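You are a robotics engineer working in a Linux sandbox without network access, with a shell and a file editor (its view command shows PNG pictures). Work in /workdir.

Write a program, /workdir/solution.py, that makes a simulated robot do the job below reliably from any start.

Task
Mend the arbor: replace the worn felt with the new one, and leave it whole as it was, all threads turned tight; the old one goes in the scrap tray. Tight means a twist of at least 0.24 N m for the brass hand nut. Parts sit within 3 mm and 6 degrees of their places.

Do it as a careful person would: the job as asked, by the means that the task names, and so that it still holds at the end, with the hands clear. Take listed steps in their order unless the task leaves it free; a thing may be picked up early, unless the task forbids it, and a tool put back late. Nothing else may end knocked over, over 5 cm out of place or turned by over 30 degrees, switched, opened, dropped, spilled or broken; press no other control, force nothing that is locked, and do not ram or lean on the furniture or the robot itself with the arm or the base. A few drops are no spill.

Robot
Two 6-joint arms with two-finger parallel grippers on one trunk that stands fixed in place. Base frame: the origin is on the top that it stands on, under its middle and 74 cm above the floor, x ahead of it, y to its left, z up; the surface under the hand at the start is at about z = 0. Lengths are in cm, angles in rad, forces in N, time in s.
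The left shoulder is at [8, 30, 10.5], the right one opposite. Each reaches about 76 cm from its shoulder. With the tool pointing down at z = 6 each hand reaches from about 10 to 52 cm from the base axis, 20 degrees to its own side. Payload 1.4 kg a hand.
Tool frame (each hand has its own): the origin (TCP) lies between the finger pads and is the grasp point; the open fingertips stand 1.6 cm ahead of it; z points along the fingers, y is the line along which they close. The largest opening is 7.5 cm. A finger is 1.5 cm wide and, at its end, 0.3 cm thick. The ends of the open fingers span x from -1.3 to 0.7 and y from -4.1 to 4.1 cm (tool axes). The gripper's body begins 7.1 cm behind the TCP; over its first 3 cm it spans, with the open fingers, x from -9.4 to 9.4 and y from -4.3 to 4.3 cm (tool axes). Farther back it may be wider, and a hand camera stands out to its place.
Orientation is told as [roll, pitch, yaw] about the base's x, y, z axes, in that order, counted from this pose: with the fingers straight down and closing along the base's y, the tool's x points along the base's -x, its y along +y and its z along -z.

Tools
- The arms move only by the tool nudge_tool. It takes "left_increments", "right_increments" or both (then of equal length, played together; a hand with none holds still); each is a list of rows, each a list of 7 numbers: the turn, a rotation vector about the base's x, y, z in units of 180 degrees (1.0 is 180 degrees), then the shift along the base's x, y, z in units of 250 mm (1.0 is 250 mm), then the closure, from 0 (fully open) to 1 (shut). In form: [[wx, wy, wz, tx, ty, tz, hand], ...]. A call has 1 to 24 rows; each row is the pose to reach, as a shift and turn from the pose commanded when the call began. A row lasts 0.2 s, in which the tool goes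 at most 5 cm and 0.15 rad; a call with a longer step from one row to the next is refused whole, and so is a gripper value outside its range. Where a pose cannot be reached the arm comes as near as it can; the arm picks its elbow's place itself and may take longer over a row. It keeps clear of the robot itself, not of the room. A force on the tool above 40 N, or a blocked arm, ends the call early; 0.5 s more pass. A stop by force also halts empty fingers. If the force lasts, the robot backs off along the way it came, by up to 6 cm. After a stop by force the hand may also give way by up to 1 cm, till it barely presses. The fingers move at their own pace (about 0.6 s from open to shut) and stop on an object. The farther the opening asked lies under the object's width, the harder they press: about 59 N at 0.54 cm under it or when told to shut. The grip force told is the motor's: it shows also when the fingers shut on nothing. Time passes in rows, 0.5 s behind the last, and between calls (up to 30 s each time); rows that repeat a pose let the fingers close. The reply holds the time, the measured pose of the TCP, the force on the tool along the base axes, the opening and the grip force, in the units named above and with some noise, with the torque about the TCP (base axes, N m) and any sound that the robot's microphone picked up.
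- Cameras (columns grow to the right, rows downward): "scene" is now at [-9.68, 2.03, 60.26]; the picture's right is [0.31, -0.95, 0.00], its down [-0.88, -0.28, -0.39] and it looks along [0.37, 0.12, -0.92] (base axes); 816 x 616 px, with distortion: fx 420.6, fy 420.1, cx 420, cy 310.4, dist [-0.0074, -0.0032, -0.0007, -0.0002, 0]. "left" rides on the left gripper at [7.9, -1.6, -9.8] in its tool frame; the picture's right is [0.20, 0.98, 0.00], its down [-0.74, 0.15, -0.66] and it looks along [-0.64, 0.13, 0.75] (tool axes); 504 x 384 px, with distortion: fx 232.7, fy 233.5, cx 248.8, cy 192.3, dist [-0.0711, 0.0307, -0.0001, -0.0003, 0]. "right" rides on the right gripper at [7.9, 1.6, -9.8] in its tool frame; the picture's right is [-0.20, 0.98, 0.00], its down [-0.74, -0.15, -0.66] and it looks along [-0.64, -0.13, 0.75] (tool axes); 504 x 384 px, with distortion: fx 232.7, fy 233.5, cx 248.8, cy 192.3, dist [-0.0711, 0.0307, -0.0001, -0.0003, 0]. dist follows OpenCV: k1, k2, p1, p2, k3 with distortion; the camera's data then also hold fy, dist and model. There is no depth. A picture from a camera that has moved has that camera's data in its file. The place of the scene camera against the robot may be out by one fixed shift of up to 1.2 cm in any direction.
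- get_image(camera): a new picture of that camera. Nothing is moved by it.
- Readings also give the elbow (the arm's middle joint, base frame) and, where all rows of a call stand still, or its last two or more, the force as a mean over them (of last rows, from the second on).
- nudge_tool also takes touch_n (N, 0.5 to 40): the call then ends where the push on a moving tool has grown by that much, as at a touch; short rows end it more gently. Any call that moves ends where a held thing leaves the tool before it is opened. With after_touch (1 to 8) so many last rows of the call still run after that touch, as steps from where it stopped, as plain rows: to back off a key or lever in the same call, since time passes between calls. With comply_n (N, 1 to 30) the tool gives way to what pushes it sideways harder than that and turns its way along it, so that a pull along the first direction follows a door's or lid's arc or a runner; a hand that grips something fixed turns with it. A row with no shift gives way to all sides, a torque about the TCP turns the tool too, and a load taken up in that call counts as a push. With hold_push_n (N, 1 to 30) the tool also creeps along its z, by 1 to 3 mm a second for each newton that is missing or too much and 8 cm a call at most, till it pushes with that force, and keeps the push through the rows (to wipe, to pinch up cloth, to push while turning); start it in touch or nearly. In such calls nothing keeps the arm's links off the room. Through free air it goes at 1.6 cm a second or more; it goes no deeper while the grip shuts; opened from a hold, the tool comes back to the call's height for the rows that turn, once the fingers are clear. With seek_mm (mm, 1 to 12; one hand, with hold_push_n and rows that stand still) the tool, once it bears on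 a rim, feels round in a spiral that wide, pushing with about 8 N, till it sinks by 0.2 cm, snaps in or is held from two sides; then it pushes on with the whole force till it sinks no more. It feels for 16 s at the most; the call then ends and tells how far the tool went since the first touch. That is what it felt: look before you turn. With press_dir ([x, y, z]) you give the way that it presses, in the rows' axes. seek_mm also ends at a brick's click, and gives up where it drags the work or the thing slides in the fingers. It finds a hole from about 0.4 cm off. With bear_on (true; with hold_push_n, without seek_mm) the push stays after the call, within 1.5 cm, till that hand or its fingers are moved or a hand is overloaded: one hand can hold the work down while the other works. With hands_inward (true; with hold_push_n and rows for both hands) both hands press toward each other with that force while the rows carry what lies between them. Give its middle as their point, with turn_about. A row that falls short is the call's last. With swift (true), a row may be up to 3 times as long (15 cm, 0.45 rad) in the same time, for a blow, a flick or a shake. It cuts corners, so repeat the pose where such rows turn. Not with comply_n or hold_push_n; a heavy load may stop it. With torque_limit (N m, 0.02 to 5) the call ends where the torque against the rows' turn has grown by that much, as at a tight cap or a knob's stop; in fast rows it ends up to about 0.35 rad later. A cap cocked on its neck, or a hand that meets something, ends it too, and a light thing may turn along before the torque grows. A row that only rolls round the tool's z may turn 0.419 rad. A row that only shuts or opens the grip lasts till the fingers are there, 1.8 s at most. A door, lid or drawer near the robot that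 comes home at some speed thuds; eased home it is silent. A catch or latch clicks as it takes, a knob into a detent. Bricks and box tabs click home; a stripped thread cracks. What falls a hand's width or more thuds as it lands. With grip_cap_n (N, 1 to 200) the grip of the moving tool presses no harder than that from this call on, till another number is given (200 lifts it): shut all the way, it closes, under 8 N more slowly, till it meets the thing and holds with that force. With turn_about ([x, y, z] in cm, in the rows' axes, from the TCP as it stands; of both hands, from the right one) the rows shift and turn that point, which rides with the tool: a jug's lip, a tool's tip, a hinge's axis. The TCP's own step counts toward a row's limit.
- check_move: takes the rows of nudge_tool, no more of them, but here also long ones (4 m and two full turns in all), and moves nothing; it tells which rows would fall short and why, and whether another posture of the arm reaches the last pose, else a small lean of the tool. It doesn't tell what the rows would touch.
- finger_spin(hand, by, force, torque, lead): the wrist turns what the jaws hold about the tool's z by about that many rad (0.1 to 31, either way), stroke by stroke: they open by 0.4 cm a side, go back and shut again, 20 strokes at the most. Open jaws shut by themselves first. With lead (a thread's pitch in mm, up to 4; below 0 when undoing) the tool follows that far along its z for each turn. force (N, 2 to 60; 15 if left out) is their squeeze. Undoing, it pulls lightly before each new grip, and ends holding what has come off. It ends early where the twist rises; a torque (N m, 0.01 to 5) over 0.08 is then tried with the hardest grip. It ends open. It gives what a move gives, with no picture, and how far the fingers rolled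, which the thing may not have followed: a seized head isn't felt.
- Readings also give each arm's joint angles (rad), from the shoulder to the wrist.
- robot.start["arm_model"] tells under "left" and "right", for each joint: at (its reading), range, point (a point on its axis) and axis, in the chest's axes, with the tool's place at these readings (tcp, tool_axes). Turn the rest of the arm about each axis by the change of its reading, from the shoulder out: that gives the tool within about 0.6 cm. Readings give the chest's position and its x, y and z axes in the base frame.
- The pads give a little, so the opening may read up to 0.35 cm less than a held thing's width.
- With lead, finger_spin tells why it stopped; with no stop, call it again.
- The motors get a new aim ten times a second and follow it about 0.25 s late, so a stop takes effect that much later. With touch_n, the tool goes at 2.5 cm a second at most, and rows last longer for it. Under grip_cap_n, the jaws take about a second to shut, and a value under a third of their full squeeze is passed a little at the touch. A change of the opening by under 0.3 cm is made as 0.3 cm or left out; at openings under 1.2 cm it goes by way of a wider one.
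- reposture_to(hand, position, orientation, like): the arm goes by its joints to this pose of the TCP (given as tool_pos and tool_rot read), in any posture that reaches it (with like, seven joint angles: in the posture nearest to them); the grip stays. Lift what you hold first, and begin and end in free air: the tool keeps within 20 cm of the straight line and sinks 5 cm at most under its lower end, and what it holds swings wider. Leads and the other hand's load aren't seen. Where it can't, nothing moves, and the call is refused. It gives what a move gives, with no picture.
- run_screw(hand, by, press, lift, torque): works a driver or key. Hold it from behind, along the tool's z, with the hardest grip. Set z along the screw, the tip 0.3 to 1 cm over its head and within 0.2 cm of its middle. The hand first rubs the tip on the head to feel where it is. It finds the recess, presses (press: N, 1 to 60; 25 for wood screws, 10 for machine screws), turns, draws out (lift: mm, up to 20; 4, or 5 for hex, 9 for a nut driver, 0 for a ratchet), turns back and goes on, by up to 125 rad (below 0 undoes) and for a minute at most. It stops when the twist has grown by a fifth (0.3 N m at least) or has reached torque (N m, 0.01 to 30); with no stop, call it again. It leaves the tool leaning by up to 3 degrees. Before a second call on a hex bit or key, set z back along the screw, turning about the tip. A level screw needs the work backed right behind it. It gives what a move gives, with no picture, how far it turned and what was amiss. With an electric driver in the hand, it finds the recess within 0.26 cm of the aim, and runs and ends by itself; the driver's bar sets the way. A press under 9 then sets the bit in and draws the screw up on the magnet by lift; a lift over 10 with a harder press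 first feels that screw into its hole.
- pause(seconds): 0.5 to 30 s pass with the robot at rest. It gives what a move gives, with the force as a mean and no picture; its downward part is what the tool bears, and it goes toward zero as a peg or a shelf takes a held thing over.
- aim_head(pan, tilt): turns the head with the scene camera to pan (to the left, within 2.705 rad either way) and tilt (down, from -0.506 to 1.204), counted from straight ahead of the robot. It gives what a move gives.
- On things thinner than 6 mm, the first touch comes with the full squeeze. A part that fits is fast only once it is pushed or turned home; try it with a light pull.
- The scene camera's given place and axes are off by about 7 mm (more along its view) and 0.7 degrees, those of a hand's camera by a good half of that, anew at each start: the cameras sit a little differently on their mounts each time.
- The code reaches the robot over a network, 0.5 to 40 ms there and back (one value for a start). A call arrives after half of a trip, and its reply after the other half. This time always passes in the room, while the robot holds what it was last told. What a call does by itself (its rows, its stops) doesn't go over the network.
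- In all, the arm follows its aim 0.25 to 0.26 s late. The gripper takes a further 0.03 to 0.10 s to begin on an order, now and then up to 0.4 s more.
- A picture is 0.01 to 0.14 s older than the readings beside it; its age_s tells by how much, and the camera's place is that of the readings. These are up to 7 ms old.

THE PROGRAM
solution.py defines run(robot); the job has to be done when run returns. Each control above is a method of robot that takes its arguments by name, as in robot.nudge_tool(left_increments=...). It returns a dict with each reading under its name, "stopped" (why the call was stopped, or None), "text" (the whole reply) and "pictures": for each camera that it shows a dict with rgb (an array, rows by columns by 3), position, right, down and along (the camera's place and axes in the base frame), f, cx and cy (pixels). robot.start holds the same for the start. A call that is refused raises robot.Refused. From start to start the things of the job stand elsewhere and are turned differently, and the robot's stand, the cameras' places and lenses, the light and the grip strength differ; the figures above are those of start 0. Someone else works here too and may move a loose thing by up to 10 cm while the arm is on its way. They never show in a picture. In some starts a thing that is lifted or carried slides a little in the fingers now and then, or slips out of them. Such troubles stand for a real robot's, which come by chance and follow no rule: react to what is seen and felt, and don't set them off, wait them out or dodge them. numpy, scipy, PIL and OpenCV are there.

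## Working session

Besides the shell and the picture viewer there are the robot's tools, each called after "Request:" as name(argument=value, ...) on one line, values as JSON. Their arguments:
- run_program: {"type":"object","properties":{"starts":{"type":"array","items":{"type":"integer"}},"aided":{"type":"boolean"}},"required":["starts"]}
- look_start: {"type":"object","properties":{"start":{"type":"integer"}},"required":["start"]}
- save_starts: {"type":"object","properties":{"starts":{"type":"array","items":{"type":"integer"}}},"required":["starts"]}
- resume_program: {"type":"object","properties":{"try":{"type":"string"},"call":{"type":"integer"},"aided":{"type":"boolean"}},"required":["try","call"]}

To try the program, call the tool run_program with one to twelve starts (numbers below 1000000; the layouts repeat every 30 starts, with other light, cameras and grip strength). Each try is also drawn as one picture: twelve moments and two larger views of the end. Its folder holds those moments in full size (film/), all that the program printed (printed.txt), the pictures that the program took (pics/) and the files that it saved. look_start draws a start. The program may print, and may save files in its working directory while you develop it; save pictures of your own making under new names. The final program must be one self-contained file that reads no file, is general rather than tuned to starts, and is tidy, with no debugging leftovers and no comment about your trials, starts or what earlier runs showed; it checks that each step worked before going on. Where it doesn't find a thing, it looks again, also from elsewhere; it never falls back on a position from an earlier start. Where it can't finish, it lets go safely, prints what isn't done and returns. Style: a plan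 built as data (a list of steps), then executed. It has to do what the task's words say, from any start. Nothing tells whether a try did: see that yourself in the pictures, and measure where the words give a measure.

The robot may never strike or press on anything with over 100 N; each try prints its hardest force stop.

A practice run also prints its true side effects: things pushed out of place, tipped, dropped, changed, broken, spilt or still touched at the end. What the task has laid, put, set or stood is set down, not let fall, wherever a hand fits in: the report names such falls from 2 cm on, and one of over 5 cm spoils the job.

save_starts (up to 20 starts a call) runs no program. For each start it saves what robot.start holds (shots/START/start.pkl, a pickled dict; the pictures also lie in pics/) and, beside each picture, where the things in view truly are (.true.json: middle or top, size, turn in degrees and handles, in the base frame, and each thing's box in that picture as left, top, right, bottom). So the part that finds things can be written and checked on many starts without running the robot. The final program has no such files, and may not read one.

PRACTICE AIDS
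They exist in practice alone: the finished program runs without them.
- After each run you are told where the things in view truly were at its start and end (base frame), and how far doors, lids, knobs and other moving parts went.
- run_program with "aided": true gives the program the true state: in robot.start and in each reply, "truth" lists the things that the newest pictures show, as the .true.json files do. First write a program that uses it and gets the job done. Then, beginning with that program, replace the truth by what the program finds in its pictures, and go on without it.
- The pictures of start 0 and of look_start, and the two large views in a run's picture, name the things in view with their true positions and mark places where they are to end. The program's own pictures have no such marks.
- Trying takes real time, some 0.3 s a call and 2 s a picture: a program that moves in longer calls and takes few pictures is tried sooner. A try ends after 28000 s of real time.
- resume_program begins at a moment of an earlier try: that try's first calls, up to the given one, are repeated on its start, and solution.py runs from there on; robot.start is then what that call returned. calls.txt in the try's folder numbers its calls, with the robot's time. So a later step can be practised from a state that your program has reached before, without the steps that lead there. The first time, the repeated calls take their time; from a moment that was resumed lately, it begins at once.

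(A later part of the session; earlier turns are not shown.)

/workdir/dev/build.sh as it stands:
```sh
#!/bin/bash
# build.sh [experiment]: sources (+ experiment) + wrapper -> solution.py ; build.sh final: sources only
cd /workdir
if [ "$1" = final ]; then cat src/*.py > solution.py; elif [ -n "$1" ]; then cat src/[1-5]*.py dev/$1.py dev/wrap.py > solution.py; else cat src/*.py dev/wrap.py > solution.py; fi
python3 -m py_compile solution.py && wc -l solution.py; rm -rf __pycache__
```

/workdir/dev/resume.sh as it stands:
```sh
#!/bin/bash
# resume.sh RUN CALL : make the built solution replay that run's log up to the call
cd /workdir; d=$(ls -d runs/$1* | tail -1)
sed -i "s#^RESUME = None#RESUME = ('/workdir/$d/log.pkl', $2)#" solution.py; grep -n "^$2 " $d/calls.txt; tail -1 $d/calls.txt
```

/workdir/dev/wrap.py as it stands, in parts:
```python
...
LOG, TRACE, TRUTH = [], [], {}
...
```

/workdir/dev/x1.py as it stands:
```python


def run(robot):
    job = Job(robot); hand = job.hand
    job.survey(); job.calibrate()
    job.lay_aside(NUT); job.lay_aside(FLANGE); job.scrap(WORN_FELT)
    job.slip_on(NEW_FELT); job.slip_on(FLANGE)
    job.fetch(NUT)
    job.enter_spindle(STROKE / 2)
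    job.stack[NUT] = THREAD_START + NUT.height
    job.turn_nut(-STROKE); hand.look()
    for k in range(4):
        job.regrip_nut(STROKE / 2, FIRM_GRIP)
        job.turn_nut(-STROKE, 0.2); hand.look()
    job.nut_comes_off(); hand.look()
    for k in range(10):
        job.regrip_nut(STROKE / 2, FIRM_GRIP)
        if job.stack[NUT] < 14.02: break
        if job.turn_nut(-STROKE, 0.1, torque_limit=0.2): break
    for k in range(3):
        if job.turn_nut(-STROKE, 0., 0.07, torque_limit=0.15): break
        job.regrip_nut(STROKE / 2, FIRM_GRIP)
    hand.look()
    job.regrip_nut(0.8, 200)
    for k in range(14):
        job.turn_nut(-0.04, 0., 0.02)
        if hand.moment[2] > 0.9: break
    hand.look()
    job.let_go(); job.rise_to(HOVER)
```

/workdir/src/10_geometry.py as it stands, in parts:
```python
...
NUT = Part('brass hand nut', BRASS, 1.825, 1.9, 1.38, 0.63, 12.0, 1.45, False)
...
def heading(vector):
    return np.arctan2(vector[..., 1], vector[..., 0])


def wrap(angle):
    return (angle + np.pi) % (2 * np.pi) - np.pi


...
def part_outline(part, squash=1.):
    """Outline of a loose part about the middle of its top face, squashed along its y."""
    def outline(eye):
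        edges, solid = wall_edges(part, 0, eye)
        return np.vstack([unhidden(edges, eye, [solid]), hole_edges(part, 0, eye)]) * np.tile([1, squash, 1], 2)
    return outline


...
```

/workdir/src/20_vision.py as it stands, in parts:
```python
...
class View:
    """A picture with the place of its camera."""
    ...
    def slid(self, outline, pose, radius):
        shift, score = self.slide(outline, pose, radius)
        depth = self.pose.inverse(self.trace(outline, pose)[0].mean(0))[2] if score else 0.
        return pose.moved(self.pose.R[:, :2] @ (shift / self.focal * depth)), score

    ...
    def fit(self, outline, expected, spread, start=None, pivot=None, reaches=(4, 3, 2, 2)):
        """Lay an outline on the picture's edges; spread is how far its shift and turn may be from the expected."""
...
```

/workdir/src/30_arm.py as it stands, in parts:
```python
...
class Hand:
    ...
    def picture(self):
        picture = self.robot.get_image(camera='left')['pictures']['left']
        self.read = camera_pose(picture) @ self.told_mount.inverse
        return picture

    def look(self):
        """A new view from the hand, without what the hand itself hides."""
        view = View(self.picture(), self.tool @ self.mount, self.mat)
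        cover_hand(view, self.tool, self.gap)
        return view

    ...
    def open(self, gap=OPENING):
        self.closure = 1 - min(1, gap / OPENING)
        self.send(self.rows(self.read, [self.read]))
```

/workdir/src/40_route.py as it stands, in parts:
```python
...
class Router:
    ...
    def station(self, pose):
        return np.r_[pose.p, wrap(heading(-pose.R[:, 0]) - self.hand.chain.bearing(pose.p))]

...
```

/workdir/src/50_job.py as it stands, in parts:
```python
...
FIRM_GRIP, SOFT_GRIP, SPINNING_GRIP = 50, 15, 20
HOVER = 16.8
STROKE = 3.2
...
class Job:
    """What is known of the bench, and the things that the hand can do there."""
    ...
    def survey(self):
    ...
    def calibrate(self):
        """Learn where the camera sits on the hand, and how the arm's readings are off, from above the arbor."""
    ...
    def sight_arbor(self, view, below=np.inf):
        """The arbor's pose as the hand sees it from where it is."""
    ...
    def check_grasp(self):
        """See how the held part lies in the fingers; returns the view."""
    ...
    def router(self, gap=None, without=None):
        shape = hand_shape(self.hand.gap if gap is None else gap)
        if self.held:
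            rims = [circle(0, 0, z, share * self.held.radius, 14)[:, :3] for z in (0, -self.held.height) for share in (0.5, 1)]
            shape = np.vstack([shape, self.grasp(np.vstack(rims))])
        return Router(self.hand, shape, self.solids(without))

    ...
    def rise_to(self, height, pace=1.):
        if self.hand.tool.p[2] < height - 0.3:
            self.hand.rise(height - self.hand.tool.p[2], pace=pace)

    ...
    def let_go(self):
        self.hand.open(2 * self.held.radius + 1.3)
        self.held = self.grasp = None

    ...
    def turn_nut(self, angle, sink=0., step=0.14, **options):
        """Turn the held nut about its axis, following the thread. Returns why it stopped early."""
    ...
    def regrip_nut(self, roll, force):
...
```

View /workdir/runs/016_start2/film.png

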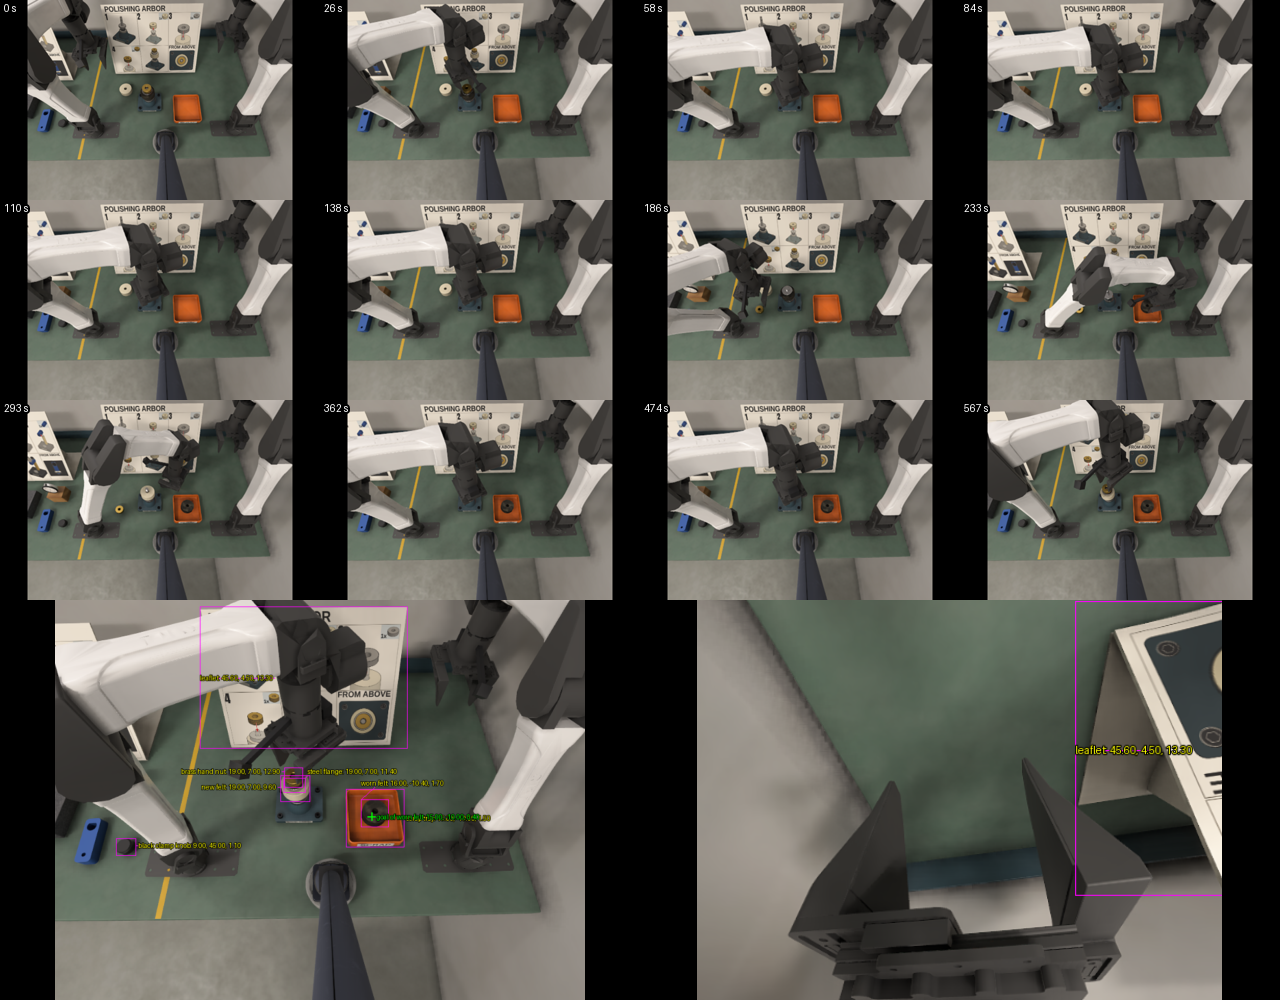

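```bash
cd /workdir; python3 - <<'EOF'
s=open('dev/x1.py').read()
s=s[:s.index("    for k in range(14):")]+'''    def state(tag):
        v = hand.look(); job.check_grasp() if False else None
        T = TRUTH['brass hand nut']; a = job.sight_arbor(v, 12.)
        true = job.arbor @ a.inverse @ hand.tool
        local = View(v.picture, hand.mount); o = part_outline(NUT)
        f = local.fit(o, job.grasp, [0.4, 0.1, 0.3, 0.03, 0.08, 0.01], local.slid(o, job.grasp, 10)[0])
        print(tag, 'read yaw %.1f' % np.degrees(heading(-hand.read.R[:, 0])), 'seen yaw %.1f' % np.degrees(heading(-true.R[:, 0])), 'nut', T['yaw'], 'M', hand.moment, 'F', hand.force, 'gap', hand.gap, 'nut in hand', f.pose.p)
    state('grip')
    for k in range(9):
        job.turn_nut(-0.04, 0., 0.02); state(k)
    job.regrip_nut(0.3, 200); state('regrip')
    for k in range(6):
        job.turn_nut(0.025, 0., 0.02); state(k)
    job.let_go(); job.rise_to(HOVER)
'''
open('dev/x1.py','w').write(s)
EOF
dev/build.sh x1; dev/resume.sh 016 299; head -3 runs/016_start2/calls.txt
```

```text
1253 solution.py
299:299 551.4 s nudge_tool
316 567.1 s nudge_tool
1 0.0 s get_image
2 2.9 s nudge_tool
3 5.4 s nudge_tool
```

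Request:
resume_program(try="016_start2", call=299, aided=true)

```text
start 2: the program ran to its end; ended at 590 s after 39 calls; force stops 0; side effects: none; picture: runs/017_start2/film.png
truly, at the start (base frame, cm): new felt middle [25.6, 18.8, 1.3], turned -44.0 degrees; steel flange middle [19.0, 7.0, 11.5], turned -90.0 degrees; brass hand nut middle [19.0, 7.0, 12.9], turned -90.0 degrees; worn felt middle [19.0, 7.0, 9.7], turned -90.0 degrees; tray top [15.0, -10.0, 0.4], turned -90.0 degrees; gauge holder middle [23.0, 50.0, 2.4], turned -90.0 degrees; black clamp knob middle [9.0, 45.0, 1.1], turned 90.0 degrees; leaflet middle [45.6, 4.5, 13.3], turned -90.0 degrees; blue gauge arm middle [10.4, 53.0, 1.2], turned -86.0 degrees; scrap tray middle [15.0, -10.0, 1.5], turned -90.0 degrees; leaflet middle [41.9, 68.0, 13.3], turned -90.0 degrees; granite gauge stand middle [18.0, 68.0, 9.1], turned -90.0 degrees
truly, at the end (base frame, cm): new felt middle [19.0, 7.0, 9.6], turned -127.0 degrees; steel flange middle [19.0, 7.0, 11.4], turned -93.0 degrees; brass hand nut middle [19.0, 7.0, 12.9], turned -171.0 degrees; worn felt middle [16.0, -10.4, 1.7], turned -105.0 degrees; tray top [15.0, -10.0, 0.4], turned -90.0 degrees; scrap tray middle [15.0, -10.0, 1.5], turned -90.0 degrees; leaflet middle [45.6, 4.5, 13.3], turned -90.0 degrees; black clamp knob middle [9.0, 45.0, 1.1], turned 90.0 degrees
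grip read yaw -19.3 seen yaw -17.0 nut -169.0 M [-0.41 -0.06  0.05] F [-0.9  1.1  1. ] gap 3.51 nut in hand [-0.35  0.01  0.27]
0 read yaw -19.7 seen yaw -17.2 nut -169.0 M [-0.24  0.03  0.32] F [-1.8  1.5 -0.6] gap 3.51 nut in hand [-0.35  0.01  0.26]
1 read yaw -20.2 seen yaw -17.6 nut -169.0 M [ 0.09 -0.03  0.52] F [-0.9  1.6 -0.3] gap 3.51 nut in hand [-0.34  0.01  0.27]
2 read yaw -22.3 seen yaw -19.7 nut -170.0 M [ 0.28 -0.04  0.54] F [ 0.4 -2.2  3.8] gap 3.51 nut in hand [-0.3   0.02  0.3 ]
3 read yaw -25.3 seen yaw -22.7 nut -169.0 M [ 0.14 -0.03  0.39] F [-2.2  0.8 -0.7] gap 3.51 nut in hand [-0.27  0.01  0.35]
4 read yaw -28.4 seen yaw -25.8 nut -169.0 M [0.15 0.01 0.31] F [-1.1 -0.4  1.7] gap 3.47 nut in hand [-0.2   0.02  0.39]
5 read yaw -31.4 seen yaw -28.9 nut -169.0 M [ 0.27 -0.04  0.21] F [-0.8 -0.1  0.9] gap 3.47 nut in hand [-0.13  0.02  0.42]
6 read yaw -34.3 seen yaw -31.9 nut -170.0 M [ 0.45 -0.09  0.17] F [ 1.8 -5.5  3.8] gap 3.43 nut in hand [-0.05  0.02  0.42]
7 read yaw -35.6 seen yaw -33.0 nut -170.0 M [ 0.24 -0.01  0.29] F [ 0.5 -0.3  2.9] gap 3.43 nut in hand [-0.03  0.02  0.44]
8 read yaw -37.8 seen yaw -35.2 nut -172.0 M [-0.11 -0.08  0.28] F [ 0.1  0.9 -0.3] gap 3.43 nut in hand [-0.01  0.02  0.43]
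regrip read yaw -48.5 seen yaw -46.0 nut -172.0 M [-0.19  0.12  0.  ] F [-0.7  0.   2.2] gap 3.47 nut in hand [-0.44  0.02  0.33]
0 read yaw -48.0 seen yaw -45.6 nut -172.0 M [-0.23  0.12  0.  ] F [0.8 0.6 2.9] gap 3.47 nut in hand [-0.43  0.02  0.4 ]
1 read yaw -47.1 seen yaw -44.8 nut -172.0 M [-0.02  0.04 -0.16] F [ 0.7 -0.7  3.9] gap 3.47 nut in hand [-0.4   0.01  0.44]
2 read yaw -46.5 seen yaw -44.3 nut -171.0 M [-0.22  0.13 -0.21] F [-2.1  2.4 -0.1] gap 3.47 nut in hand [-0.39  0.01  0.44]
3 read yaw -44.9 seen yaw -42.6 nut -171.0 M [-0.04  0.1  -0.28] F [ 0.5 -0.5  0.6] gap 3.47 nut in hand [-0.42  0.02  0.45]
4 read yaw -42.7 seen yaw -40.5 nut -171.0 M [ 0.02  0.1  -0.14] F [-1.2 -1.  -0.7] gap 3.43 nut in hand [-0.43  0.02  0.47]
5 read yaw -41.4 seen yaw -39.1 nut -171.0 M [-0.05  0.15 -0.14] F [ 0.3  0.2 -0.3] gap 3.43 nut in hand [-0.41  0.02  0.45]
calls 339 real 96 cpu 18 troubles []
```

```bash
cd /workdir; cat runs/017_start2/printed.txt
```

```text
grip read yaw -19.3 seen yaw -17.0 nut -169.0 M [-0.41 -0.06  0.05] F [-0.9  1.1  1. ] gap 3.51 nut in hand [-0.35  0.01  0.27]
0 read yaw -19.7 seen yaw -17.2 nut -169.0 M [-0.24  0.03  0.32] F [-1.8  1.5 -0.6] gap 3.51 nut in hand [-0.35  0.01  0.26]
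1 read yaw -20.2 seen yaw -17.6 nut -169.0 M [ 0.09 -0.03  0.52] F [-0.9  1.6 -0.3] gap 3.51 nut in hand [-0.34  0.01  0.27]
2 read yaw -22.3 seen yaw -19.7 nut -170.0 M [ 0.28 -0.04  0.54] F [ 0.4 -2.2  3.8] gap 3.51 nut in hand [-0.3   0.02  0.3 ]
3 read yaw -25.3 seen yaw -22.7 nut -169.0 M [ 0.14 -0.03  0.39] F [-2.2  0.8 -0.7] gap 3.51 nut in hand [-0.27  0.01  0.35]
4 read yaw -28.4 seen yaw -25.8 nut -169.0 M [0.15 0.01 0.31] F [-1.1 -0.4  1.7] gap 3.47 nut in hand [-0.2   0.02  0.39]
5 read yaw -31.4 seen yaw -28.9 nut -169.0 M [ 0.27 -0.04  0.21] F [-0.8 -0.1  0.9] gap 3.47 nut in hand [-0.13  0.02  0.42]
6 read yaw -34.3 seen yaw -31.9 nut -170.0 M [ 0.45 -0.09  0.17] F [ 1.8 -5.5  3.8] gap 3.43 nut in hand [-0.05  0.02  0.42]
7 read yaw -35.6 seen yaw -33.0 nut -170.0 M [ 0.24 -0.01  0.29] F [ 0.5 -0.3  2.9] gap 3.43 nut in hand [-0.03  0.02  0.44]
8 read yaw -37.8 seen yaw -35.2 nut -172.0 M [-0.11 -0.08  0.28] F [ 0.1  0.9 -0.3] gap 3.43 nut in hand [-0.01  0.02  0.43]
regrip read yaw -48.5 seen yaw -46.0 nut -172.0 M [-0.19  0.12  0.  ] F [-0.7  0.   2.2] gap 3.47 nut in hand [-0.44  0.02  0.33]
0 read yaw -48.0 seen yaw -45.6 nut -172.0 M [-0.23  0.12  0.  ] F [0.8 0.6 2.9] gap 3.47 nut in hand [-0.43  0.02  0.4 ]
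1 read yaw -47.1 seen yaw -44.8 nut -172.0 M [-0.02  0.04 -0.16] F [ 0.7 -0.7  3.9] gap 3.47 nut in hand [-0.4   0.01  0.44]
2 read yaw -46.5 seen yaw -44.3 nut -171.0 M [-0.22  0.13 -0.21] F [-2.1  2.4 -0.1] gap 3.47 nut in hand [-0.39  0.01  0.44]
3 read yaw -44.9 seen yaw -42.6 nut -171.0 M [-0.04  0.1  -0.28] F [ 0.5 -0.5  0.6] gap 3.47 nut in hand [-0.42  0.02  0.45]
4 read yaw -42.7 seen yaw -40.5 nut -171.0 M [ 0.02  0.1  -0.14] F [-1.2 -1.  -0.7] gap 3.43 nut in hand [-0.43  0.02  0.47]
5 read yaw -41.4 seen yaw -39.1 nut -171.0 M [-0.05  0.15 -0.14] F [ 0.3  0.2 -0.3] gap 3.43 nut in hand [-0.41  0.02  0.45]
calls 339 real 96 cpu 18 troubles []
```

```bash
cd /workdir; python3 - <<'EOF'
s=open('dev/x1.py').read()
a=s.index("    hand.look()\n    job.regrip_nut(0.8, 200)"); b=s.index("    def state(tag)")
s=s[:a]+s[b:s.index("    state('grip')")]+'''    state('stop')
    for k in range(16):
        job.turn_nut(-0.03, 0., 0.015); state(k)
        if hand.moment[2] > 0.75: break
    for k in range(16):
        job.turn_nut(0.04, 0., 0.02); state(-k)
    job.let_go(); job.rise_to(HOVER)
'''
s=s.replace("'nut in hand', f.pose.p)","'in hand', f.pose.p, 'z', T['foot_top_z'][0])").replace("'F', hand.force, ","").replace("'seen yaw %.1f' % np.degrees(heading(-true.R[:, 0])), ","")
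open('dev/x1.py','w').write(s)
EOF
dev/build.sh x1; dev/resume.sh 016 293
```

```text
1251 solution.py
293:293 546.4 s nudge_tool
316 567.1 s nudge_tool
```

Request:
resume_program(try="016_start2", call=293, aided=true)

```text
start 2: the program ran to its end; ended at 584 s after 45 calls; force stops 0; side effects: none; picture: runs/018_start2/film.png
truly, at the start (base frame, cm): new felt middle [25.6, 18.8, 1.3], turned -44.0 degrees; steel flange middle [19.0, 7.0, 11.5], turned -90.0 degrees; brass hand nut middle [19.0, 7.0, 12.9], turned -90.0 degrees; worn felt middle [19.0, 7.0, 9.7], turned -90.0 degrees; tray top [15.0, -10.0, 0.4], turned -90.0 degrees; gauge holder middle [23.0, 50.0, 2.4], turned -90.0 degrees; black clamp knob middle [9.0, 45.0, 1.1], turned 90.0 degrees; leaflet middle [45.6, 4.5, 13.3], turned -90.0 degrees; blue gauge arm middle [10.4, 53.0, 1.2], turned -86.0 degrees; scrap tray middle [15.0, -10.0, 1.5], turned -90.0 degrees; leaflet middle [41.9, 68.0, 13.3], turned -90.0 degrees; granite gauge stand middle [18.0, 68.0, 9.1], turned -90.0 degrees
truly, at the end (base frame, cm): new felt middle [19.0, 7.0, 9.6], turned -127.0 degrees; steel flange middle [19.0, 7.0, 11.4], turned -93.0 degrees; brass hand nut middle [19.0, 7.0, 12.9], turned -168.0 degrees; worn felt middle [16.0, -10.4, 1.7], turned -105.0 degrees; tray top [15.0, -10.0, 0.4], turned -90.0 degrees; scrap tray middle [15.0, -10.0, 1.5], turned -90.0 degrees; leaflet middle [45.6, 4.5, 13.3], turned -90.0 degrees; black clamp knob middle [9.0, 45.0, 1.1], turned 90.0 degrees
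stop read yaw -66.5 nut -169.0 M [ 0.19 -0.13 -0.02] gap 3.43 in hand [-0.26  0.02  0.25] z 12.0
0 read yaw -66.6 nut -169.0 M [ 0.19 -0.22  0.15] gap 3.43 in hand [-0.26  0.02  0.25] z 12.0
1 read yaw -66.8 nut -170.0 M [ 0.09 -0.1   0.4 ] gap 3.43 in hand [-0.27  0.02  0.26] z 12.0
2 read yaw -67.8 nut -170.0 M [ 0.03 -0.01  0.57] gap 3.43 in hand [-0.27  0.02  0.26] z 12.0
3 read yaw -68.6 nut -170.0 M [-0.03 -0.03  0.68] gap 3.43 in hand [-0.26  0.02  0.25] z 12.0
4 read yaw -69.5 nut -170.0 M [-0.15 -0.04  0.8 ] gap 3.43 in hand [-0.28  0.02  0.26] z 12.0
0 read yaw -69.4 nut -170.0 M [-0.03  0.23  0.54] gap 3.43 in hand [-0.28  0.01  0.26] z 12.0
-1 read yaw -69.3 nut -170.0 M [0.08 0.16 0.18] gap 3.43 in hand [-0.29  0.01  0.26] z 12.0
-2 read yaw -68.9 nut -170.0 M [ 0.07  0.33 -0.11] gap 3.43 in hand [-0.29  0.02  0.26] z 12.0
-3 read yaw -68.3 nut -170.0 M [-0.04  0.21 -0.29] gap 3.43 in hand [-0.29  0.02  0.26] z 12.0
-4 read yaw -67.2 nut -170.0 M [ 0.1   0.18 -0.51] gap 3.43 in hand [-0.28  0.02  0.26] z 12.0
-5 read yaw -66.0 nut -169.0 M [-0.09  0.15 -0.74] gap 3.43 in hand [-0.29  0.03  0.27] z 12.0
-6 read yaw -64.6 nut -169.0 M [ 0.09  0.14 -0.7 ] gap 3.43 in hand [-0.27  0.03  0.27] z 12.0
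-7 read yaw -62.4 nut -169.0 M [ 0.17 -0.19 -0.78] gap 3.47 in hand [-0.24  0.02  0.25] z 12.0
-8 read yaw -60.0 nut -169.0 M [ 0.03  0.   -0.72] gap 3.47 in hand [-0.29  0.03  0.27] z 12.0
-9 read yaw -56.5 nut -169.0 M [-0.12  0.21 -0.62] gap 3.51 in hand [-0.27  0.02  0.28] z 12.0
-10 read yaw -53.8 nut -169.0 M [ 0.   0.1 -0.5] gap 3.51 in hand [-0.23  0.02  0.3 ] z 12.0
-11 read yaw -50.9 nut -169.0 M [ 0.01  0.01 -0.51] gap 3.51 in hand [-0.21  0.02  0.32] z 12.0
-12 read yaw -47.9 nut -169.0 M [-0.07 -0.05 -0.32] gap 3.51 in hand [-0.19  0.02  0.37] z 12.0
-13 read yaw -45.1 nut -169.0 M [-0.02  0.08 -0.2 ] gap 3.47 in hand [-0.17  0.02  0.44] z 12.0
-14 read yaw -42.2 nut -168.0 M [-0.04  0.19 -0.26] gap 3.47 in hand [-0.12  0.02  0.42] z 12.0
-15 read yaw -39.9 nut -168.0 M [ 0.01 -0.05 -0.12] gap 3.43 in hand [-0.05  0.03  0.41] z 12.0
calls 339 real 83 cpu 15 troubles []
```

```bash
cd /workdir; python3 - <<'EOF'
s=open('dev/x1.py').read()
a=s.index("    for k in range(3):\n        if job.turn_nut(-STROKE, 0., 0.07")
s=s[:a]+'''    for k in range(2):
        job.turn_nut(-STROKE, 0., 0.07, torque_limit=0.15); job.regrip_nut(STROKE / 2, FIRM_GRIP)
    def state():
        hand.picture(); T = TRUTH['brass hand nut']
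        print('(%.0f %.0f M%.2f g%.2f)' % (np.degrees(heading(-hand.read.R[:, 0])), T['yaw'], hand.moment[2], hand.gap), end=' '); return T['yaw']
    state(); job.turn_nut(-1.0, 0., 0.07); state()
    for target in (0.25, 0.4, 0.55):
        print('\\ntighten', target)
        for k in range(20):
            job.turn_nut(-0.06 if hand.moment[2] < 0.15 else -0.02, 0., 0.02); y = state()
            if hand.moment[2] > target: break
        print('\\nundo')
        for k in range(16):
            job.turn_nut(0.025, 0., 0.02)
            if abs(wrap(np.radians(state() - y))) > 0.05: break
    job.let_go(); job.rise_to(HOVER)
'''
open('dev/x1.py','w').write(s)
EOF
dev/build.sh x1; dev/resume.sh 016 292
```

```text
1250 solution.py
292:292 538.1 s nudge_tool
316 567.1 s nudge_tool
```

Request:
resume_program(try="016_start2", call=292, aided=true)

```text
start 2: the program ran to its end; ended at 611 s after 107 calls; force stops 0; side effects: none; picture: runs/019_start2/film.png
truly, at the start (base frame, cm): new felt middle [25.6, 18.8, 1.3], turned -44.0 degrees; steel flange middle [19.0, 7.0, 11.5], turned -90.0 degrees; brass hand nut middle [19.0, 7.0, 12.9], turned -90.0 degrees; worn felt middle [19.0, 7.0, 9.7], turned -90.0 degrees; tray top [15.0, -10.0, 0.4], turned -90.0 degrees; gauge holder middle [23.0, 50.0, 2.4], turned -90.0 degrees; black clamp knob middle [9.0, 45.0, 1.1], turned 90.0 degrees; leaflet middle [45.6, 4.5, 13.3], turned -90.0 degrees; blue gauge arm middle [10.4, 53.0, 1.2], turned -86.0 degrees; scrap tray middle [15.0, -10.0, 1.5], turned -90.0 degrees; leaflet middle [41.9, 68.0, 13.3], turned -90.0 degrees; granite gauge stand middle [18.0, 68.0, 9.1], turned -90.0 degrees
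truly, at the end (base frame, cm): new felt middle [19.0, 7.0, 9.6], turned -128.0 degrees; steel flange middle [19.0, 7.0, 11.4], turned -94.0 degrees; brass hand nut middle [19.0, 7.0, 12.9], turned 166.0 degrees; worn felt middle [16.0, -10.4, 1.7], turned -105.0 degrees; tray top [15.0, -10.0, 0.4], turned -90.0 degrees; scrap tray middle [15.0, -10.0, 1.5], turned -90.0 degrees; leaflet middle [45.6, 4.5, 13.3], turned -90.0 degrees; black clamp knob middle [9.0, 45.0, 1.1], turned 90.0 degrees
(26 -78 M0.04 g3.43) (-30 -133 M0.01 g3.43) 
tighten 0.25
(-33 -137 M0.10 g3.43) (-37 -140 M0.05 g3.43) (-40 -143 M0.11 g3.43) (-44 -147 M0.09 g3.43) (-47 -150 M0.15 g3.43) (-48 -151 M0.04 g3.43) (-51 -154 M0.09 g3.43) (-55 -158 M0.06 g3.43) (-58 -161 M0.04 g3.43) (-62 -165 M0.15 g3.43) (-63 -166 M0.12 g3.43) (-66 -169 M0.14 g3.43) (-68 -170 M0.40 g3.43) 
undo
(-68 -170 M0.16 g3.43) (-68 -170 M0.02 g3.43) (-67 -170 M-0.07 g3.43) (-66 -169 M-0.08 g3.43) (-66 -169 M-0.17 g3.43) (-64 -166 M-0.12 g3.43) 
tighten 0.4
(-65 -167 M0.17 g3.43) (-65 -167 M0.29 g3.43) (-65 -168 M0.31 g3.43) (-67 -170 M0.25 g3.43) (-69 -171 M0.16 g3.43) (-70 -172 M0.20 g3.43) (-71 -173 M0.42 g3.43) 
undo
(-70 -173 M0.05 g3.43) (-70 -173 M-0.13 g3.43) (-70 -172 M-0.10 g3.43) (-69 -172 M-0.15 g3.43) (-67 -169 M-0.07 g3.43) 
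tighten 0.55
(-68 -170 M0.07 g3.43) (-71 -173 M0.23 g3.43) (-72 -174 M0.12 g3.43) (-75 -177 M0.26 g3.43) (-76 -179 M0.14 g3.43) (-80 178 M0.12 g3.43) (-84 174 M0.09 g3.43) (-88 170 M0.10 g3.43) (-91 167 M0.11 g3.43) (-95 163 M0.10 g3.43) (-96 162 M0.35 g3.43) (-96 162 M0.50 g3.43) (-97 162 M0.62 g3.43) 
undo
(-97 162 M0.49 g3.43) (-97 162 M0.23 g3.43) (-96 162 M0.13 g3.43) (-96 162 M-0.07 g3.43) (-95 163 M-0.09 g3.43) (-94 164 M-0.11 g3.43) (-92 166 M-0.06 g3.43) calls 400 real 169 cpu 17 troubles []
```

```bash
cd /workdir; cp dev/x1.py dev/x1b.py; python3 - <<'EOF'
s=open('dev/x1.py').read()
s=s[:s.index("    job.let_go(); job.rise_to(HOVER)")]+'''    print('\\nMORE')
    job.regrip_nut(STROKE / 2, 200)
    for rep in range(7):
        print('\\ntighten')
        for k in range(25):
            job.turn_nut(-0.08 if hand.moment[2] < 0.2 else -0.03, 0., 0.04); y = state()
            if hand.moment[2] > 0.5 + 0.05 * rep: break
        print('\\nundo')
        hand.picture()
        for k in range(9):
            job.turn_nut(0.04, 0., 0.02)
            if abs(wrap(np.radians(state() - y))) > 0.03: break
        if job.router().station(hand.tool)[3] < -0.8: job.regrip_nut(STROKE / 2, 200)
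    job.let_go(); job.rise_to(HOVER)
'''
open('dev/x1.py','w').write(s)
EOF
dev/build.sh x1; dev/resume.sh 019 397; sed -n '395,399p' runs/019_start2/calls.txt
```

```text
1263 solution.py
397:397 609.4 s get_image
399 611.5 s nudge_tool
395 608.4 s get_image
396 609.3 s nudge_tool
397 609.4 s get_image
398 610.3 s nudge_tool
399 611.5 s nudge_tool
```

Request:
resume_program(try="019_start2", call=397, aided=true)

```text
start 2: the program ran to its end; ended at 683 s after 122 calls; force stops 0; side effects: none; picture: runs/020_start2/film.png
truly, at the start (base frame, cm): new felt middle [25.6, 18.8, 1.3], turned -44.0 degrees; steel flange middle [19.0, 7.0, 11.5], turned -90.0 degrees; brass hand nut middle [19.0, 7.0, 12.9], turned -90.0 degrees; worn felt middle [19.0, 7.0, 9.7], turned -90.0 degrees; tray top [15.0, -10.0, 0.4], turned -90.0 degrees; gauge holder middle [23.0, 50.0, 2.4], turned -90.0 degrees; black clamp knob middle [9.0, 45.0, 1.1], turned 90.0 degrees; leaflet middle [45.6, 4.5, 13.3], turned -90.0 degrees; blue gauge arm middle [10.4, 53.0, 1.2], turned -86.0 degrees; scrap tray middle [15.0, -10.0, 1.5], turned -90.0 degrees; leaflet middle [41.9, 68.0, 13.3], turned -90.0 degrees; granite gauge stand middle [18.0, 68.0, 9.1], turned -90.0 degrees
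truly, at the end (base frame, cm): new felt middle [19.0, 7.0, 9.6], turned -127.0 degrees; steel flange middle [19.0, 7.0, 11.4], turned -93.0 degrees; brass hand nut middle [19.0, 7.0, 12.9], turned -171.0 degrees; worn felt middle [16.0, -10.4, 1.7], turned -105.0 degrees; tray top [15.0, -10.0, 0.4], turned -90.0 degrees; scrap tray middle [15.0, -10.0, 1.5], turned -90.0 degrees; leaflet middle [45.6, 4.5, 13.3], turned -90.0 degrees; black clamp knob middle [9.0, 45.0, 1.1], turned 90.0 degrees; dial gauge middle [23.0, 50.0, 6.2], turned -90.0 degrees
 (-40 -143 M0.11 g3.43) (-44 -147 M0.09 g3.43) (-47 -150 M0.15 g3.43) (-48 -151 M0.04 g3.43) (-51 -154 M0.09 g3.43) (-55 -158 M0.06 g3.43) (-58 -161 M0.04 g3.43) (-62 -165 M0.15 g3.43) (-63 -166 M0.12 g3.43) (-66 -169 M0.14 g3.43) (-68 -170 M0.40 g3.43) 
undo
(-68 -170 M0.16 g3.43) (-68 -170 M0.02 g3.43) (-67 -170 M-0.07 g3.43) (-66 -169 M-0.08 g3.43) (-66 -169 M-0.17 g3.43) (-64 -166 M-0.12 g3.43) 
tighten 0.4
(-65 -167 M0.17 g3.43) (-65 -167 M0.29 g3.43) (-65 -168 M0.31 g3.43) (-67 -170 M0.25 g3.43) (-69 -171 M0.16 g3.43) (-70 -172 M0.20 g3.43) (-71 -173 M0.42 g3.43) 
undo
(-70 -173 M0.05 g3.43) (-70 -173 M-0.13 g3.43) (-70 -172 M-0.10 g3.43) (-69 -172 M-0.15 g3.43) (-67 -169 M-0.07 g3.43) 
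tighten 0.55
(-68 -170 M0.07 g3.43) (-71 -173 M0.23 g3.43) (-72 -174 M0.12 g3.43) (-75 -177 M0.26 g3.43) (-76 -179 M0.14 g3.43) (-80 178 M0.12 g3.43) (-84 174 M0.09 g3.43) (-88 170 M0.10 g3.43) (-91 167 M0.11 g3.43) (-95 163 M0.10 g3.43) (-96 162 M0.35 g3.43) (-96 162 M0.50 g3.43) (-97 162 M0.62 g3.43) 
undo
(-97 162 M0.49 g3.43) (-97 162 M0.23 g3.43) (-96 162 M0.13 g3.43) (-96 162 M-0.07 g3.43) (-95 163 M-0.09 g3.43) (-94 164 M-0.11 g3.43) (-92 166 M-0.06 g3.43) 
MORE

tighten
(26 166 M0.68 g3.43) 
undo
(26 166 M0.17 g3.43) (26 166 M-0.11 g3.43) (27 166 M-0.20 g3.43) (30 169 M-0.06 g3.43) 
tighten
(30 169 M0.59 g3.43) 
undo
(30 169 M0.13 g3.43) (30 169 M-0.18 g3.43) (31 170 M-0.28 g3.43) (34 172 M-0.20 g3.43) 
tighten
(34 172 M0.38 g3.43) (33 172 M0.63 g3.43) 
undo
(33 172 M0.19 g3.43) (34 172 M-0.07 g3.43) (34 173 M-0.36 g3.43) (37 174 M-0.30 g3.43) 
tighten
(36 174 M0.34 g3.43) (35 174 M0.50 g3.43) (35 174 M0.81 g3.43) 
undo
(35 174 M0.37 g3.43) (35 174 M-0.04 g3.43) (36 174 M-0.31 g3.43) (37 174 M-0.49 g3.43) (38 175 M-0.61 g3.43) (42 179 M-0.30 g3.43) 
tighten
(41 179 M0.29 g3.43) (41 179 M0.48 g3.43) (40 179 M0.68 g3.43) (39 179 M0.75 g3.43) 
undo
(39 179 M0.39 g3.43) (39 179 M0.03 g3.43) (40 179 M-0.05 g3.43) (42 -180 M-0.32 g3.43) (44 -178 M-0.26 g3.43) 
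tighten
(44 -178 M0.39 g3.43) (43 -178 M0.54 g3.43) (42 -178 M0.72 g3.43) (41 -178 M0.80 g3.43) 
undo
(41 -178 M0.62 g3.43) (42 -178 M0.12 g3.43) (43 -178 M-0.17 g3.43) (43 -178 M-0.37 g3.43) (46 -177 M-0.14 g3.43) (49 -174 M-0.13 g3.43) 
tighten
(48 -174 M0.38 g3.43) (47 -174 M0.58 g3.43) (46 -174 M0.78 g3.43) (46 -174 M0.87 g3.43) 
undo
(46 -174 M0.55 g3.43) (46 -174 M0.18 g3.43) (47 -174 M-0.11 g3.43) (47 -174 M-0.44 g3.43) (49 -174 M-0.49 g3.43) (52 -171 M-0.36 g3.43) calls 520 real 165 cpu 15 troubles []
```

```bash
cd /workdir; cat > dev/x3.py <<'EOF'


def run(robot):
    job = Job(robot); hand = job.hand
    job.survey(); job.calibrate()
    job.regrip_nut(0.5, 200)
    def state():
        hand.picture(); T = TRUTH['brass hand nut']
        print('(%.0f %.0f M%.2f F%.0f g%.2f)' % (np.degrees(heading(-hand.read.R[:, 0])), T['yaw'], hand.moment[2], hand.force[2], hand.gap), end=' '); return T['yaw']
    y = state()
    for target in (0.4, 0.6, 0.8):
        print('\nundo')
        for k in range(22):
            job.turn_nut(0.012 if hand.moment[2] < 0.1 else 0.03, 0., 0.02)
            if abs(wrap(np.radians(state() - y))) > 0.05: break
        job.turn_nut(0.2); state()
        print('\ntighten', target)
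        for k in range(30):
            job.turn_nut(-0.08 if hand.moment[2] < 0.17 else -0.02, 0., 0.04); y = state()
            if hand.moment[2] > target: break
    job.let_go(); job.rise_to(HOVER)
EOF
dev/build.sh x3
```

```text
1236 solution.py
```

Request:
run_program(starts=[2], aided=true)

```text
start 2: the program ran to its end; ended at 119 s after 239 calls; force stops 0; side effects: none; picture: runs/021_start2/film.png
truly, at the start (base frame, cm): new felt middle [25.6, 18.8, 1.3], turned -44.0 degrees; steel flange middle [19.0, 7.0, 11.5], turned -90.0 degrees; brass hand nut middle [19.0, 7.0, 12.9], turned -90.0 degrees; worn felt middle [19.0, 7.0, 9.7], turned -90.0 degrees; tray top [15.0, -10.0, 0.4], turned -90.0 degrees; gauge holder middle [23.0, 50.0, 2.4], turned -90.0 degrees; black clamp knob middle [9.0, 45.0, 1.1], turned 90.0 degrees; leaflet middle [45.6, 4.5, 13.3], turned -90.0 degrees; blue gauge arm middle [10.4, 53.0, 1.2], turned -86.0 degrees; scrap tray middle [15.0, -10.0, 1.5], turned -90.0 degrees; leaflet middle [41.9, 68.0, 13.3], turned -90.0 degrees; granite gauge stand middle [18.0, 68.0, 9.1], turned -90.0 degrees
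truly, at the end (base frame, cm): new felt middle [25.6, 18.8, 1.3], turned -44.0 degrees; steel flange middle [19.0, 7.0, 11.4], turned -91.0 degrees; brass hand nut middle [19.0, 7.0, 12.9], turned 148.0 degrees; worn felt middle [19.0, 7.0, 9.6], turned -91.0 degrees; tray top [15.0, -10.0, 0.4], turned -90.0 degrees; scrap tray middle [15.0, -10.0, 1.5], turned -90.0 degrees; leaflet middle [45.6, 4.5, 13.3], turned -90.0 degrees; black clamp knob middle [9.0, 45.0, 1.1], turned 90.0 degrees; dial gauge middle [23.0, 50.0, 6.2], turned -90.0 degrees
) (-61 -110 M0.27 F1 g3.47) (-63 -110 M0.22 F1 g3.47) (-64 -111 M0.15 F0 g3.43) (-69 -115 M0.17 F1 g3.43) (-71 -117 M0.14 F-0 g3.43) (-75 -120 M0.13 F1 g3.43) (-79 -123 M0.19 F2 g3.43) (-80 -124 M0.21 F1 g3.43) (-81 -125 M0.18 F1 g3.43) (-82 -126 M0.21 F1 g3.43) (-84 -128 M0.10 F3 g3.43) (-89 -133 M0.09 F2 g3.43) (-93 -137 M0.18 F3 g3.43) (-94 -137 M0.19 F1 g3.43) (-95 -139 M0.21 F1 g3.43) (-96 -139 M0.26 F3 g3.43) (-97 -141 M0.21 F1 g3.43) (-99 -143 M0.12 F1 g3.43) 
undo
(-99 -143 M-0.02 F1 g3.43) (-99 -143 M-0.09 F1 g3.43) (-98 -142 M-0.15 F0 g3.43) (-98 -142 M-0.15 F0 g3.43) (-97 -141 M-0.11 F0 g3.43) (-96 -140 M-0.10 F-0 g3.43) (-85 -129 M-0.11 F-1 g3.43) 
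tighten 0.6
(-86 -130 M0.37 F0 g3.43) (-88 -131 M0.16 F1 g3.43) (-92 -136 M0.14 F1 g3.43) (-97 -140 M0.23 F0 g3.43) (-98 -141 M0.21 F0 g3.43) (-99 -143 M0.17 F1 g3.43) (-100 -143 M0.17 F2 g3.43) (-102 -145 M0.25 F-0 g3.43) (-103 -146 M0.13 F2 g3.43) (-107 -151 M0.17 F2 g3.43) (-108 -151 M0.20 F3 g3.43) (-110 -153 M0.15 F2 g3.43) (-114 -157 M0.17 F2 g3.43) (-115 -158 M0.26 F2 g3.43) (-116 -159 M0.21 F1 g3.43) (-118 -161 M0.15 F3 g3.43) (-122 -165 M0.14 F4 g3.43) (-127 -170 M0.10 F3 g3.43) (-129 -171 M0.52 F4 g3.43) (-131 -174 M0.30 F2 g3.43) (-133 -175 M0.28 F2 g3.43) (-135 -177 M0.25 F-0 g3.43) (-136 -178 M0.19 F-0 g3.43) (-136 -178 M0.32 F2 g3.43) (-137 -179 M0.37 F0 g3.43) (-137 -179 M0.52 F2 g3.43) (-139 179 M0.44 F1 g3.43) (-140 179 M0.50 F2 g3.43) (-140 178 M0.51 F3 g3.43) (-143 175 M0.24 F3 g3.43) 
undo
(-143 175 M0.08 F1 g3.43) (-143 175 M-0.06 F5 g3.43) (-143 175 M-0.07 F-0 g3.43) (-143 175 M-0.21 F0 g3.43) (-142 175 M-0.11 F-0 g3.43) (-142 176 M-0.20 F2 g3.43) (-141 177 M-0.20 F3 g3.43) (-141 177 M-0.39 F0 g3.39) (-141 177 M-0.43 F1 g3.39) (-140 177 M-0.40 F-0 g3.39) (-140 177 M-0.48 F-0 g3.39) (-140 177 M-0.49 F1 g3.39) (-140 177 M-0.63 F0 g3.39) (-139 177 M-0.64 F-1 g3.39) (-139 177 M-0.80 F0 g3.39) (-137 179 M-0.42 F0 g3.39) (-125 -177 M-0.08 F1 g3.47) 
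tighten 0.8
(-126 -176 M0.14 F1 g3.47) (-130 -177 M0.14 F1 g3.43) (-135 179 M0.13 F5 g3.43) (-140 174 M0.09 F2 g3.43) (-143 172 M0.27 F3 g3.39) (-145 171 M0.16 F2 g3.39) (-150 165 M0.09 F3 g3.39) (-154 161 M0.05 F2 g3.39) (-159 157 M0.11 F3 g3.39) (-164 153 M0.12 F3 g3.39) (-167 149 M0.29 F3 g3.39) (-169 148 M0.22 F4 g3.39) (-169 148 M0.45 F5 g3.39) (-170 148 M0.53 F4 g3.39) (-171 148 M0.53 F3 g3.39) (-172 148 M0.59 F2 g3.39) (-172 148 M0.68 F2 g3.39) (-173 148 M0.72 F1 g3.39) (-174 148 M0.84 F4 g3.43) calls 240 real 233 cpu 5 troubles []
```

```bash
cd /workdir; head -c 1500 runs/021_start2/printed.txt
```

```text
(-37 -90 M-0.05 F-0 g3.47) 
undo
(-37 -90 M-0.11 F0 g3.47) (-36 -90 M-0.14 F-0 g3.47) (-36 -89 M-0.14 F0 g3.47) (-35 -88 M-0.08 F-0 g3.47) (-34 -88 M-0.13 F1 g3.47) (-34 -87 M-0.14 F0 g3.47) (-22 -75 M-0.12 F-0 g3.47) 
tighten 0.4
(-25 -78 M0.08 F-0 g3.47) (-29 -82 M0.07 F1 g3.47) (-34 -86 M0.09 F0 g3.47) (-38 -91 M0.10 F-0 g3.47) (-43 -95 M0.11 F2 g3.47) (-47 -100 M0.08 F0 g3.47) (-52 -104 M0.15 F-0 g3.47) (-55 -107 M0.31 F-0 g3.47) (-56 -108 M0.32 F1 g3.47) (-57 -108 M0.39 F1 g3.47) (-58 -109 M0.34 F-0 g3.47) (-59 -109 M0.33 F1 g3.47) (-61 -110 M0.27 F1 g3.47) (-63 -110 M0.22 F1 g3.47) (-64 -111 M0.15 F0 g3.43) (-69 -115 M0.17 F1 g3.43) (-71 -117 M0.14 F-0 g3.43) (-75 -120 M0.13 F1 g3.43) (-79 -123 M0.19 F2 g3.43) (-80 -124 M0.21 F1 g3.43) (-81 -125 M0.18 F1 g3.43) (-82 -126 M0.21 F1 g3.43) (-84 -128 M0.10 F3 g3.43) (-89 -133 M0.09 F2 g3.43) (-93 -137 M0.18 F3 g3.43) (-94 -137 M0.19 F1 g3.43) (-95 -139 M0.21 F1 g3.43) (-96 -139 M0.26 F3 g3.43) (-97 -141 M0.21 F1 g3.43) (-99 -143 M0.12 F1 g3.43) 
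undo
(-99 -143 M-0.02 F1 g3.43) (-99 -143 M-0.09 F1 g3.43) (-98 -142 M-0.15 F0 g3.43) (-98 -142 M-0.15 F0 g3.43) (-97 -141 M-0.11 F0 g3.43) (-96 -140 M-0.10 F-0 g3.43) (-85 -129 M-0.11 F-1 g3.43) 
tighten 0.6
(-86 -130 M0.37 F0 g3.43) (-88 -131 M0.16 F1 g3.43) (-92 -136 M0.14 F1 g3.43) (-97 -140 M0.23 F0 g3.43) (-98 -141 M0.21 F0 g3.43) (-99 -143 M0.17 F1 g3.43) (-100 -143 M0.17 F2 g3.43) (-102 -145 M0.25 F-0 g3.43) (-103 -146 M0.13 F2 g3.43) (-107 -151 M0.17 F2 g3.43) (-108 -151 M0
```

```bash
cd /workdir; python3 - <<'EOF'
s=open('dev/x3.py').read()
s=s[:s.index("    job.let_go(); job.rise_to(HOVER)")]+'''    print('\\n' + 'x' * 1500 + '\\nMORE')
    job.regrip_nut(STROKE / 2, 200)
    for rep in range(24):
        job.turn_nut(0.25); a = hand.moment[2]
        stopped = job.turn_nut(-1.0, (0., 0.3, -0.3)[rep % 3], 0.05, torque_limit=0.6)
        print('undoM %.2f' % a, 'stop' if stopped else 'free', end=' '); state(); print()
        if job.router().station(hand.tool)[3] < -0.6 or rep % 3 == 2: job.regrip_nut(STROKE / 2 - 0.4, 200)
    job.let_go(); job.rise_to(HOVER)
'''
open('dev/x3.py','w').write(s)
EOF
dev/build.sh x3; dev/resume.sh 021 237; tail -3 runs/021_start2/calls.txt
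```

```text
1243 solution.py
237:237 116.5 s get_image
239 118.6 s nudge_tool
237 116.5 s get_image
238 117.4 s nudge_tool
239 118.6 s nudge_tool
```

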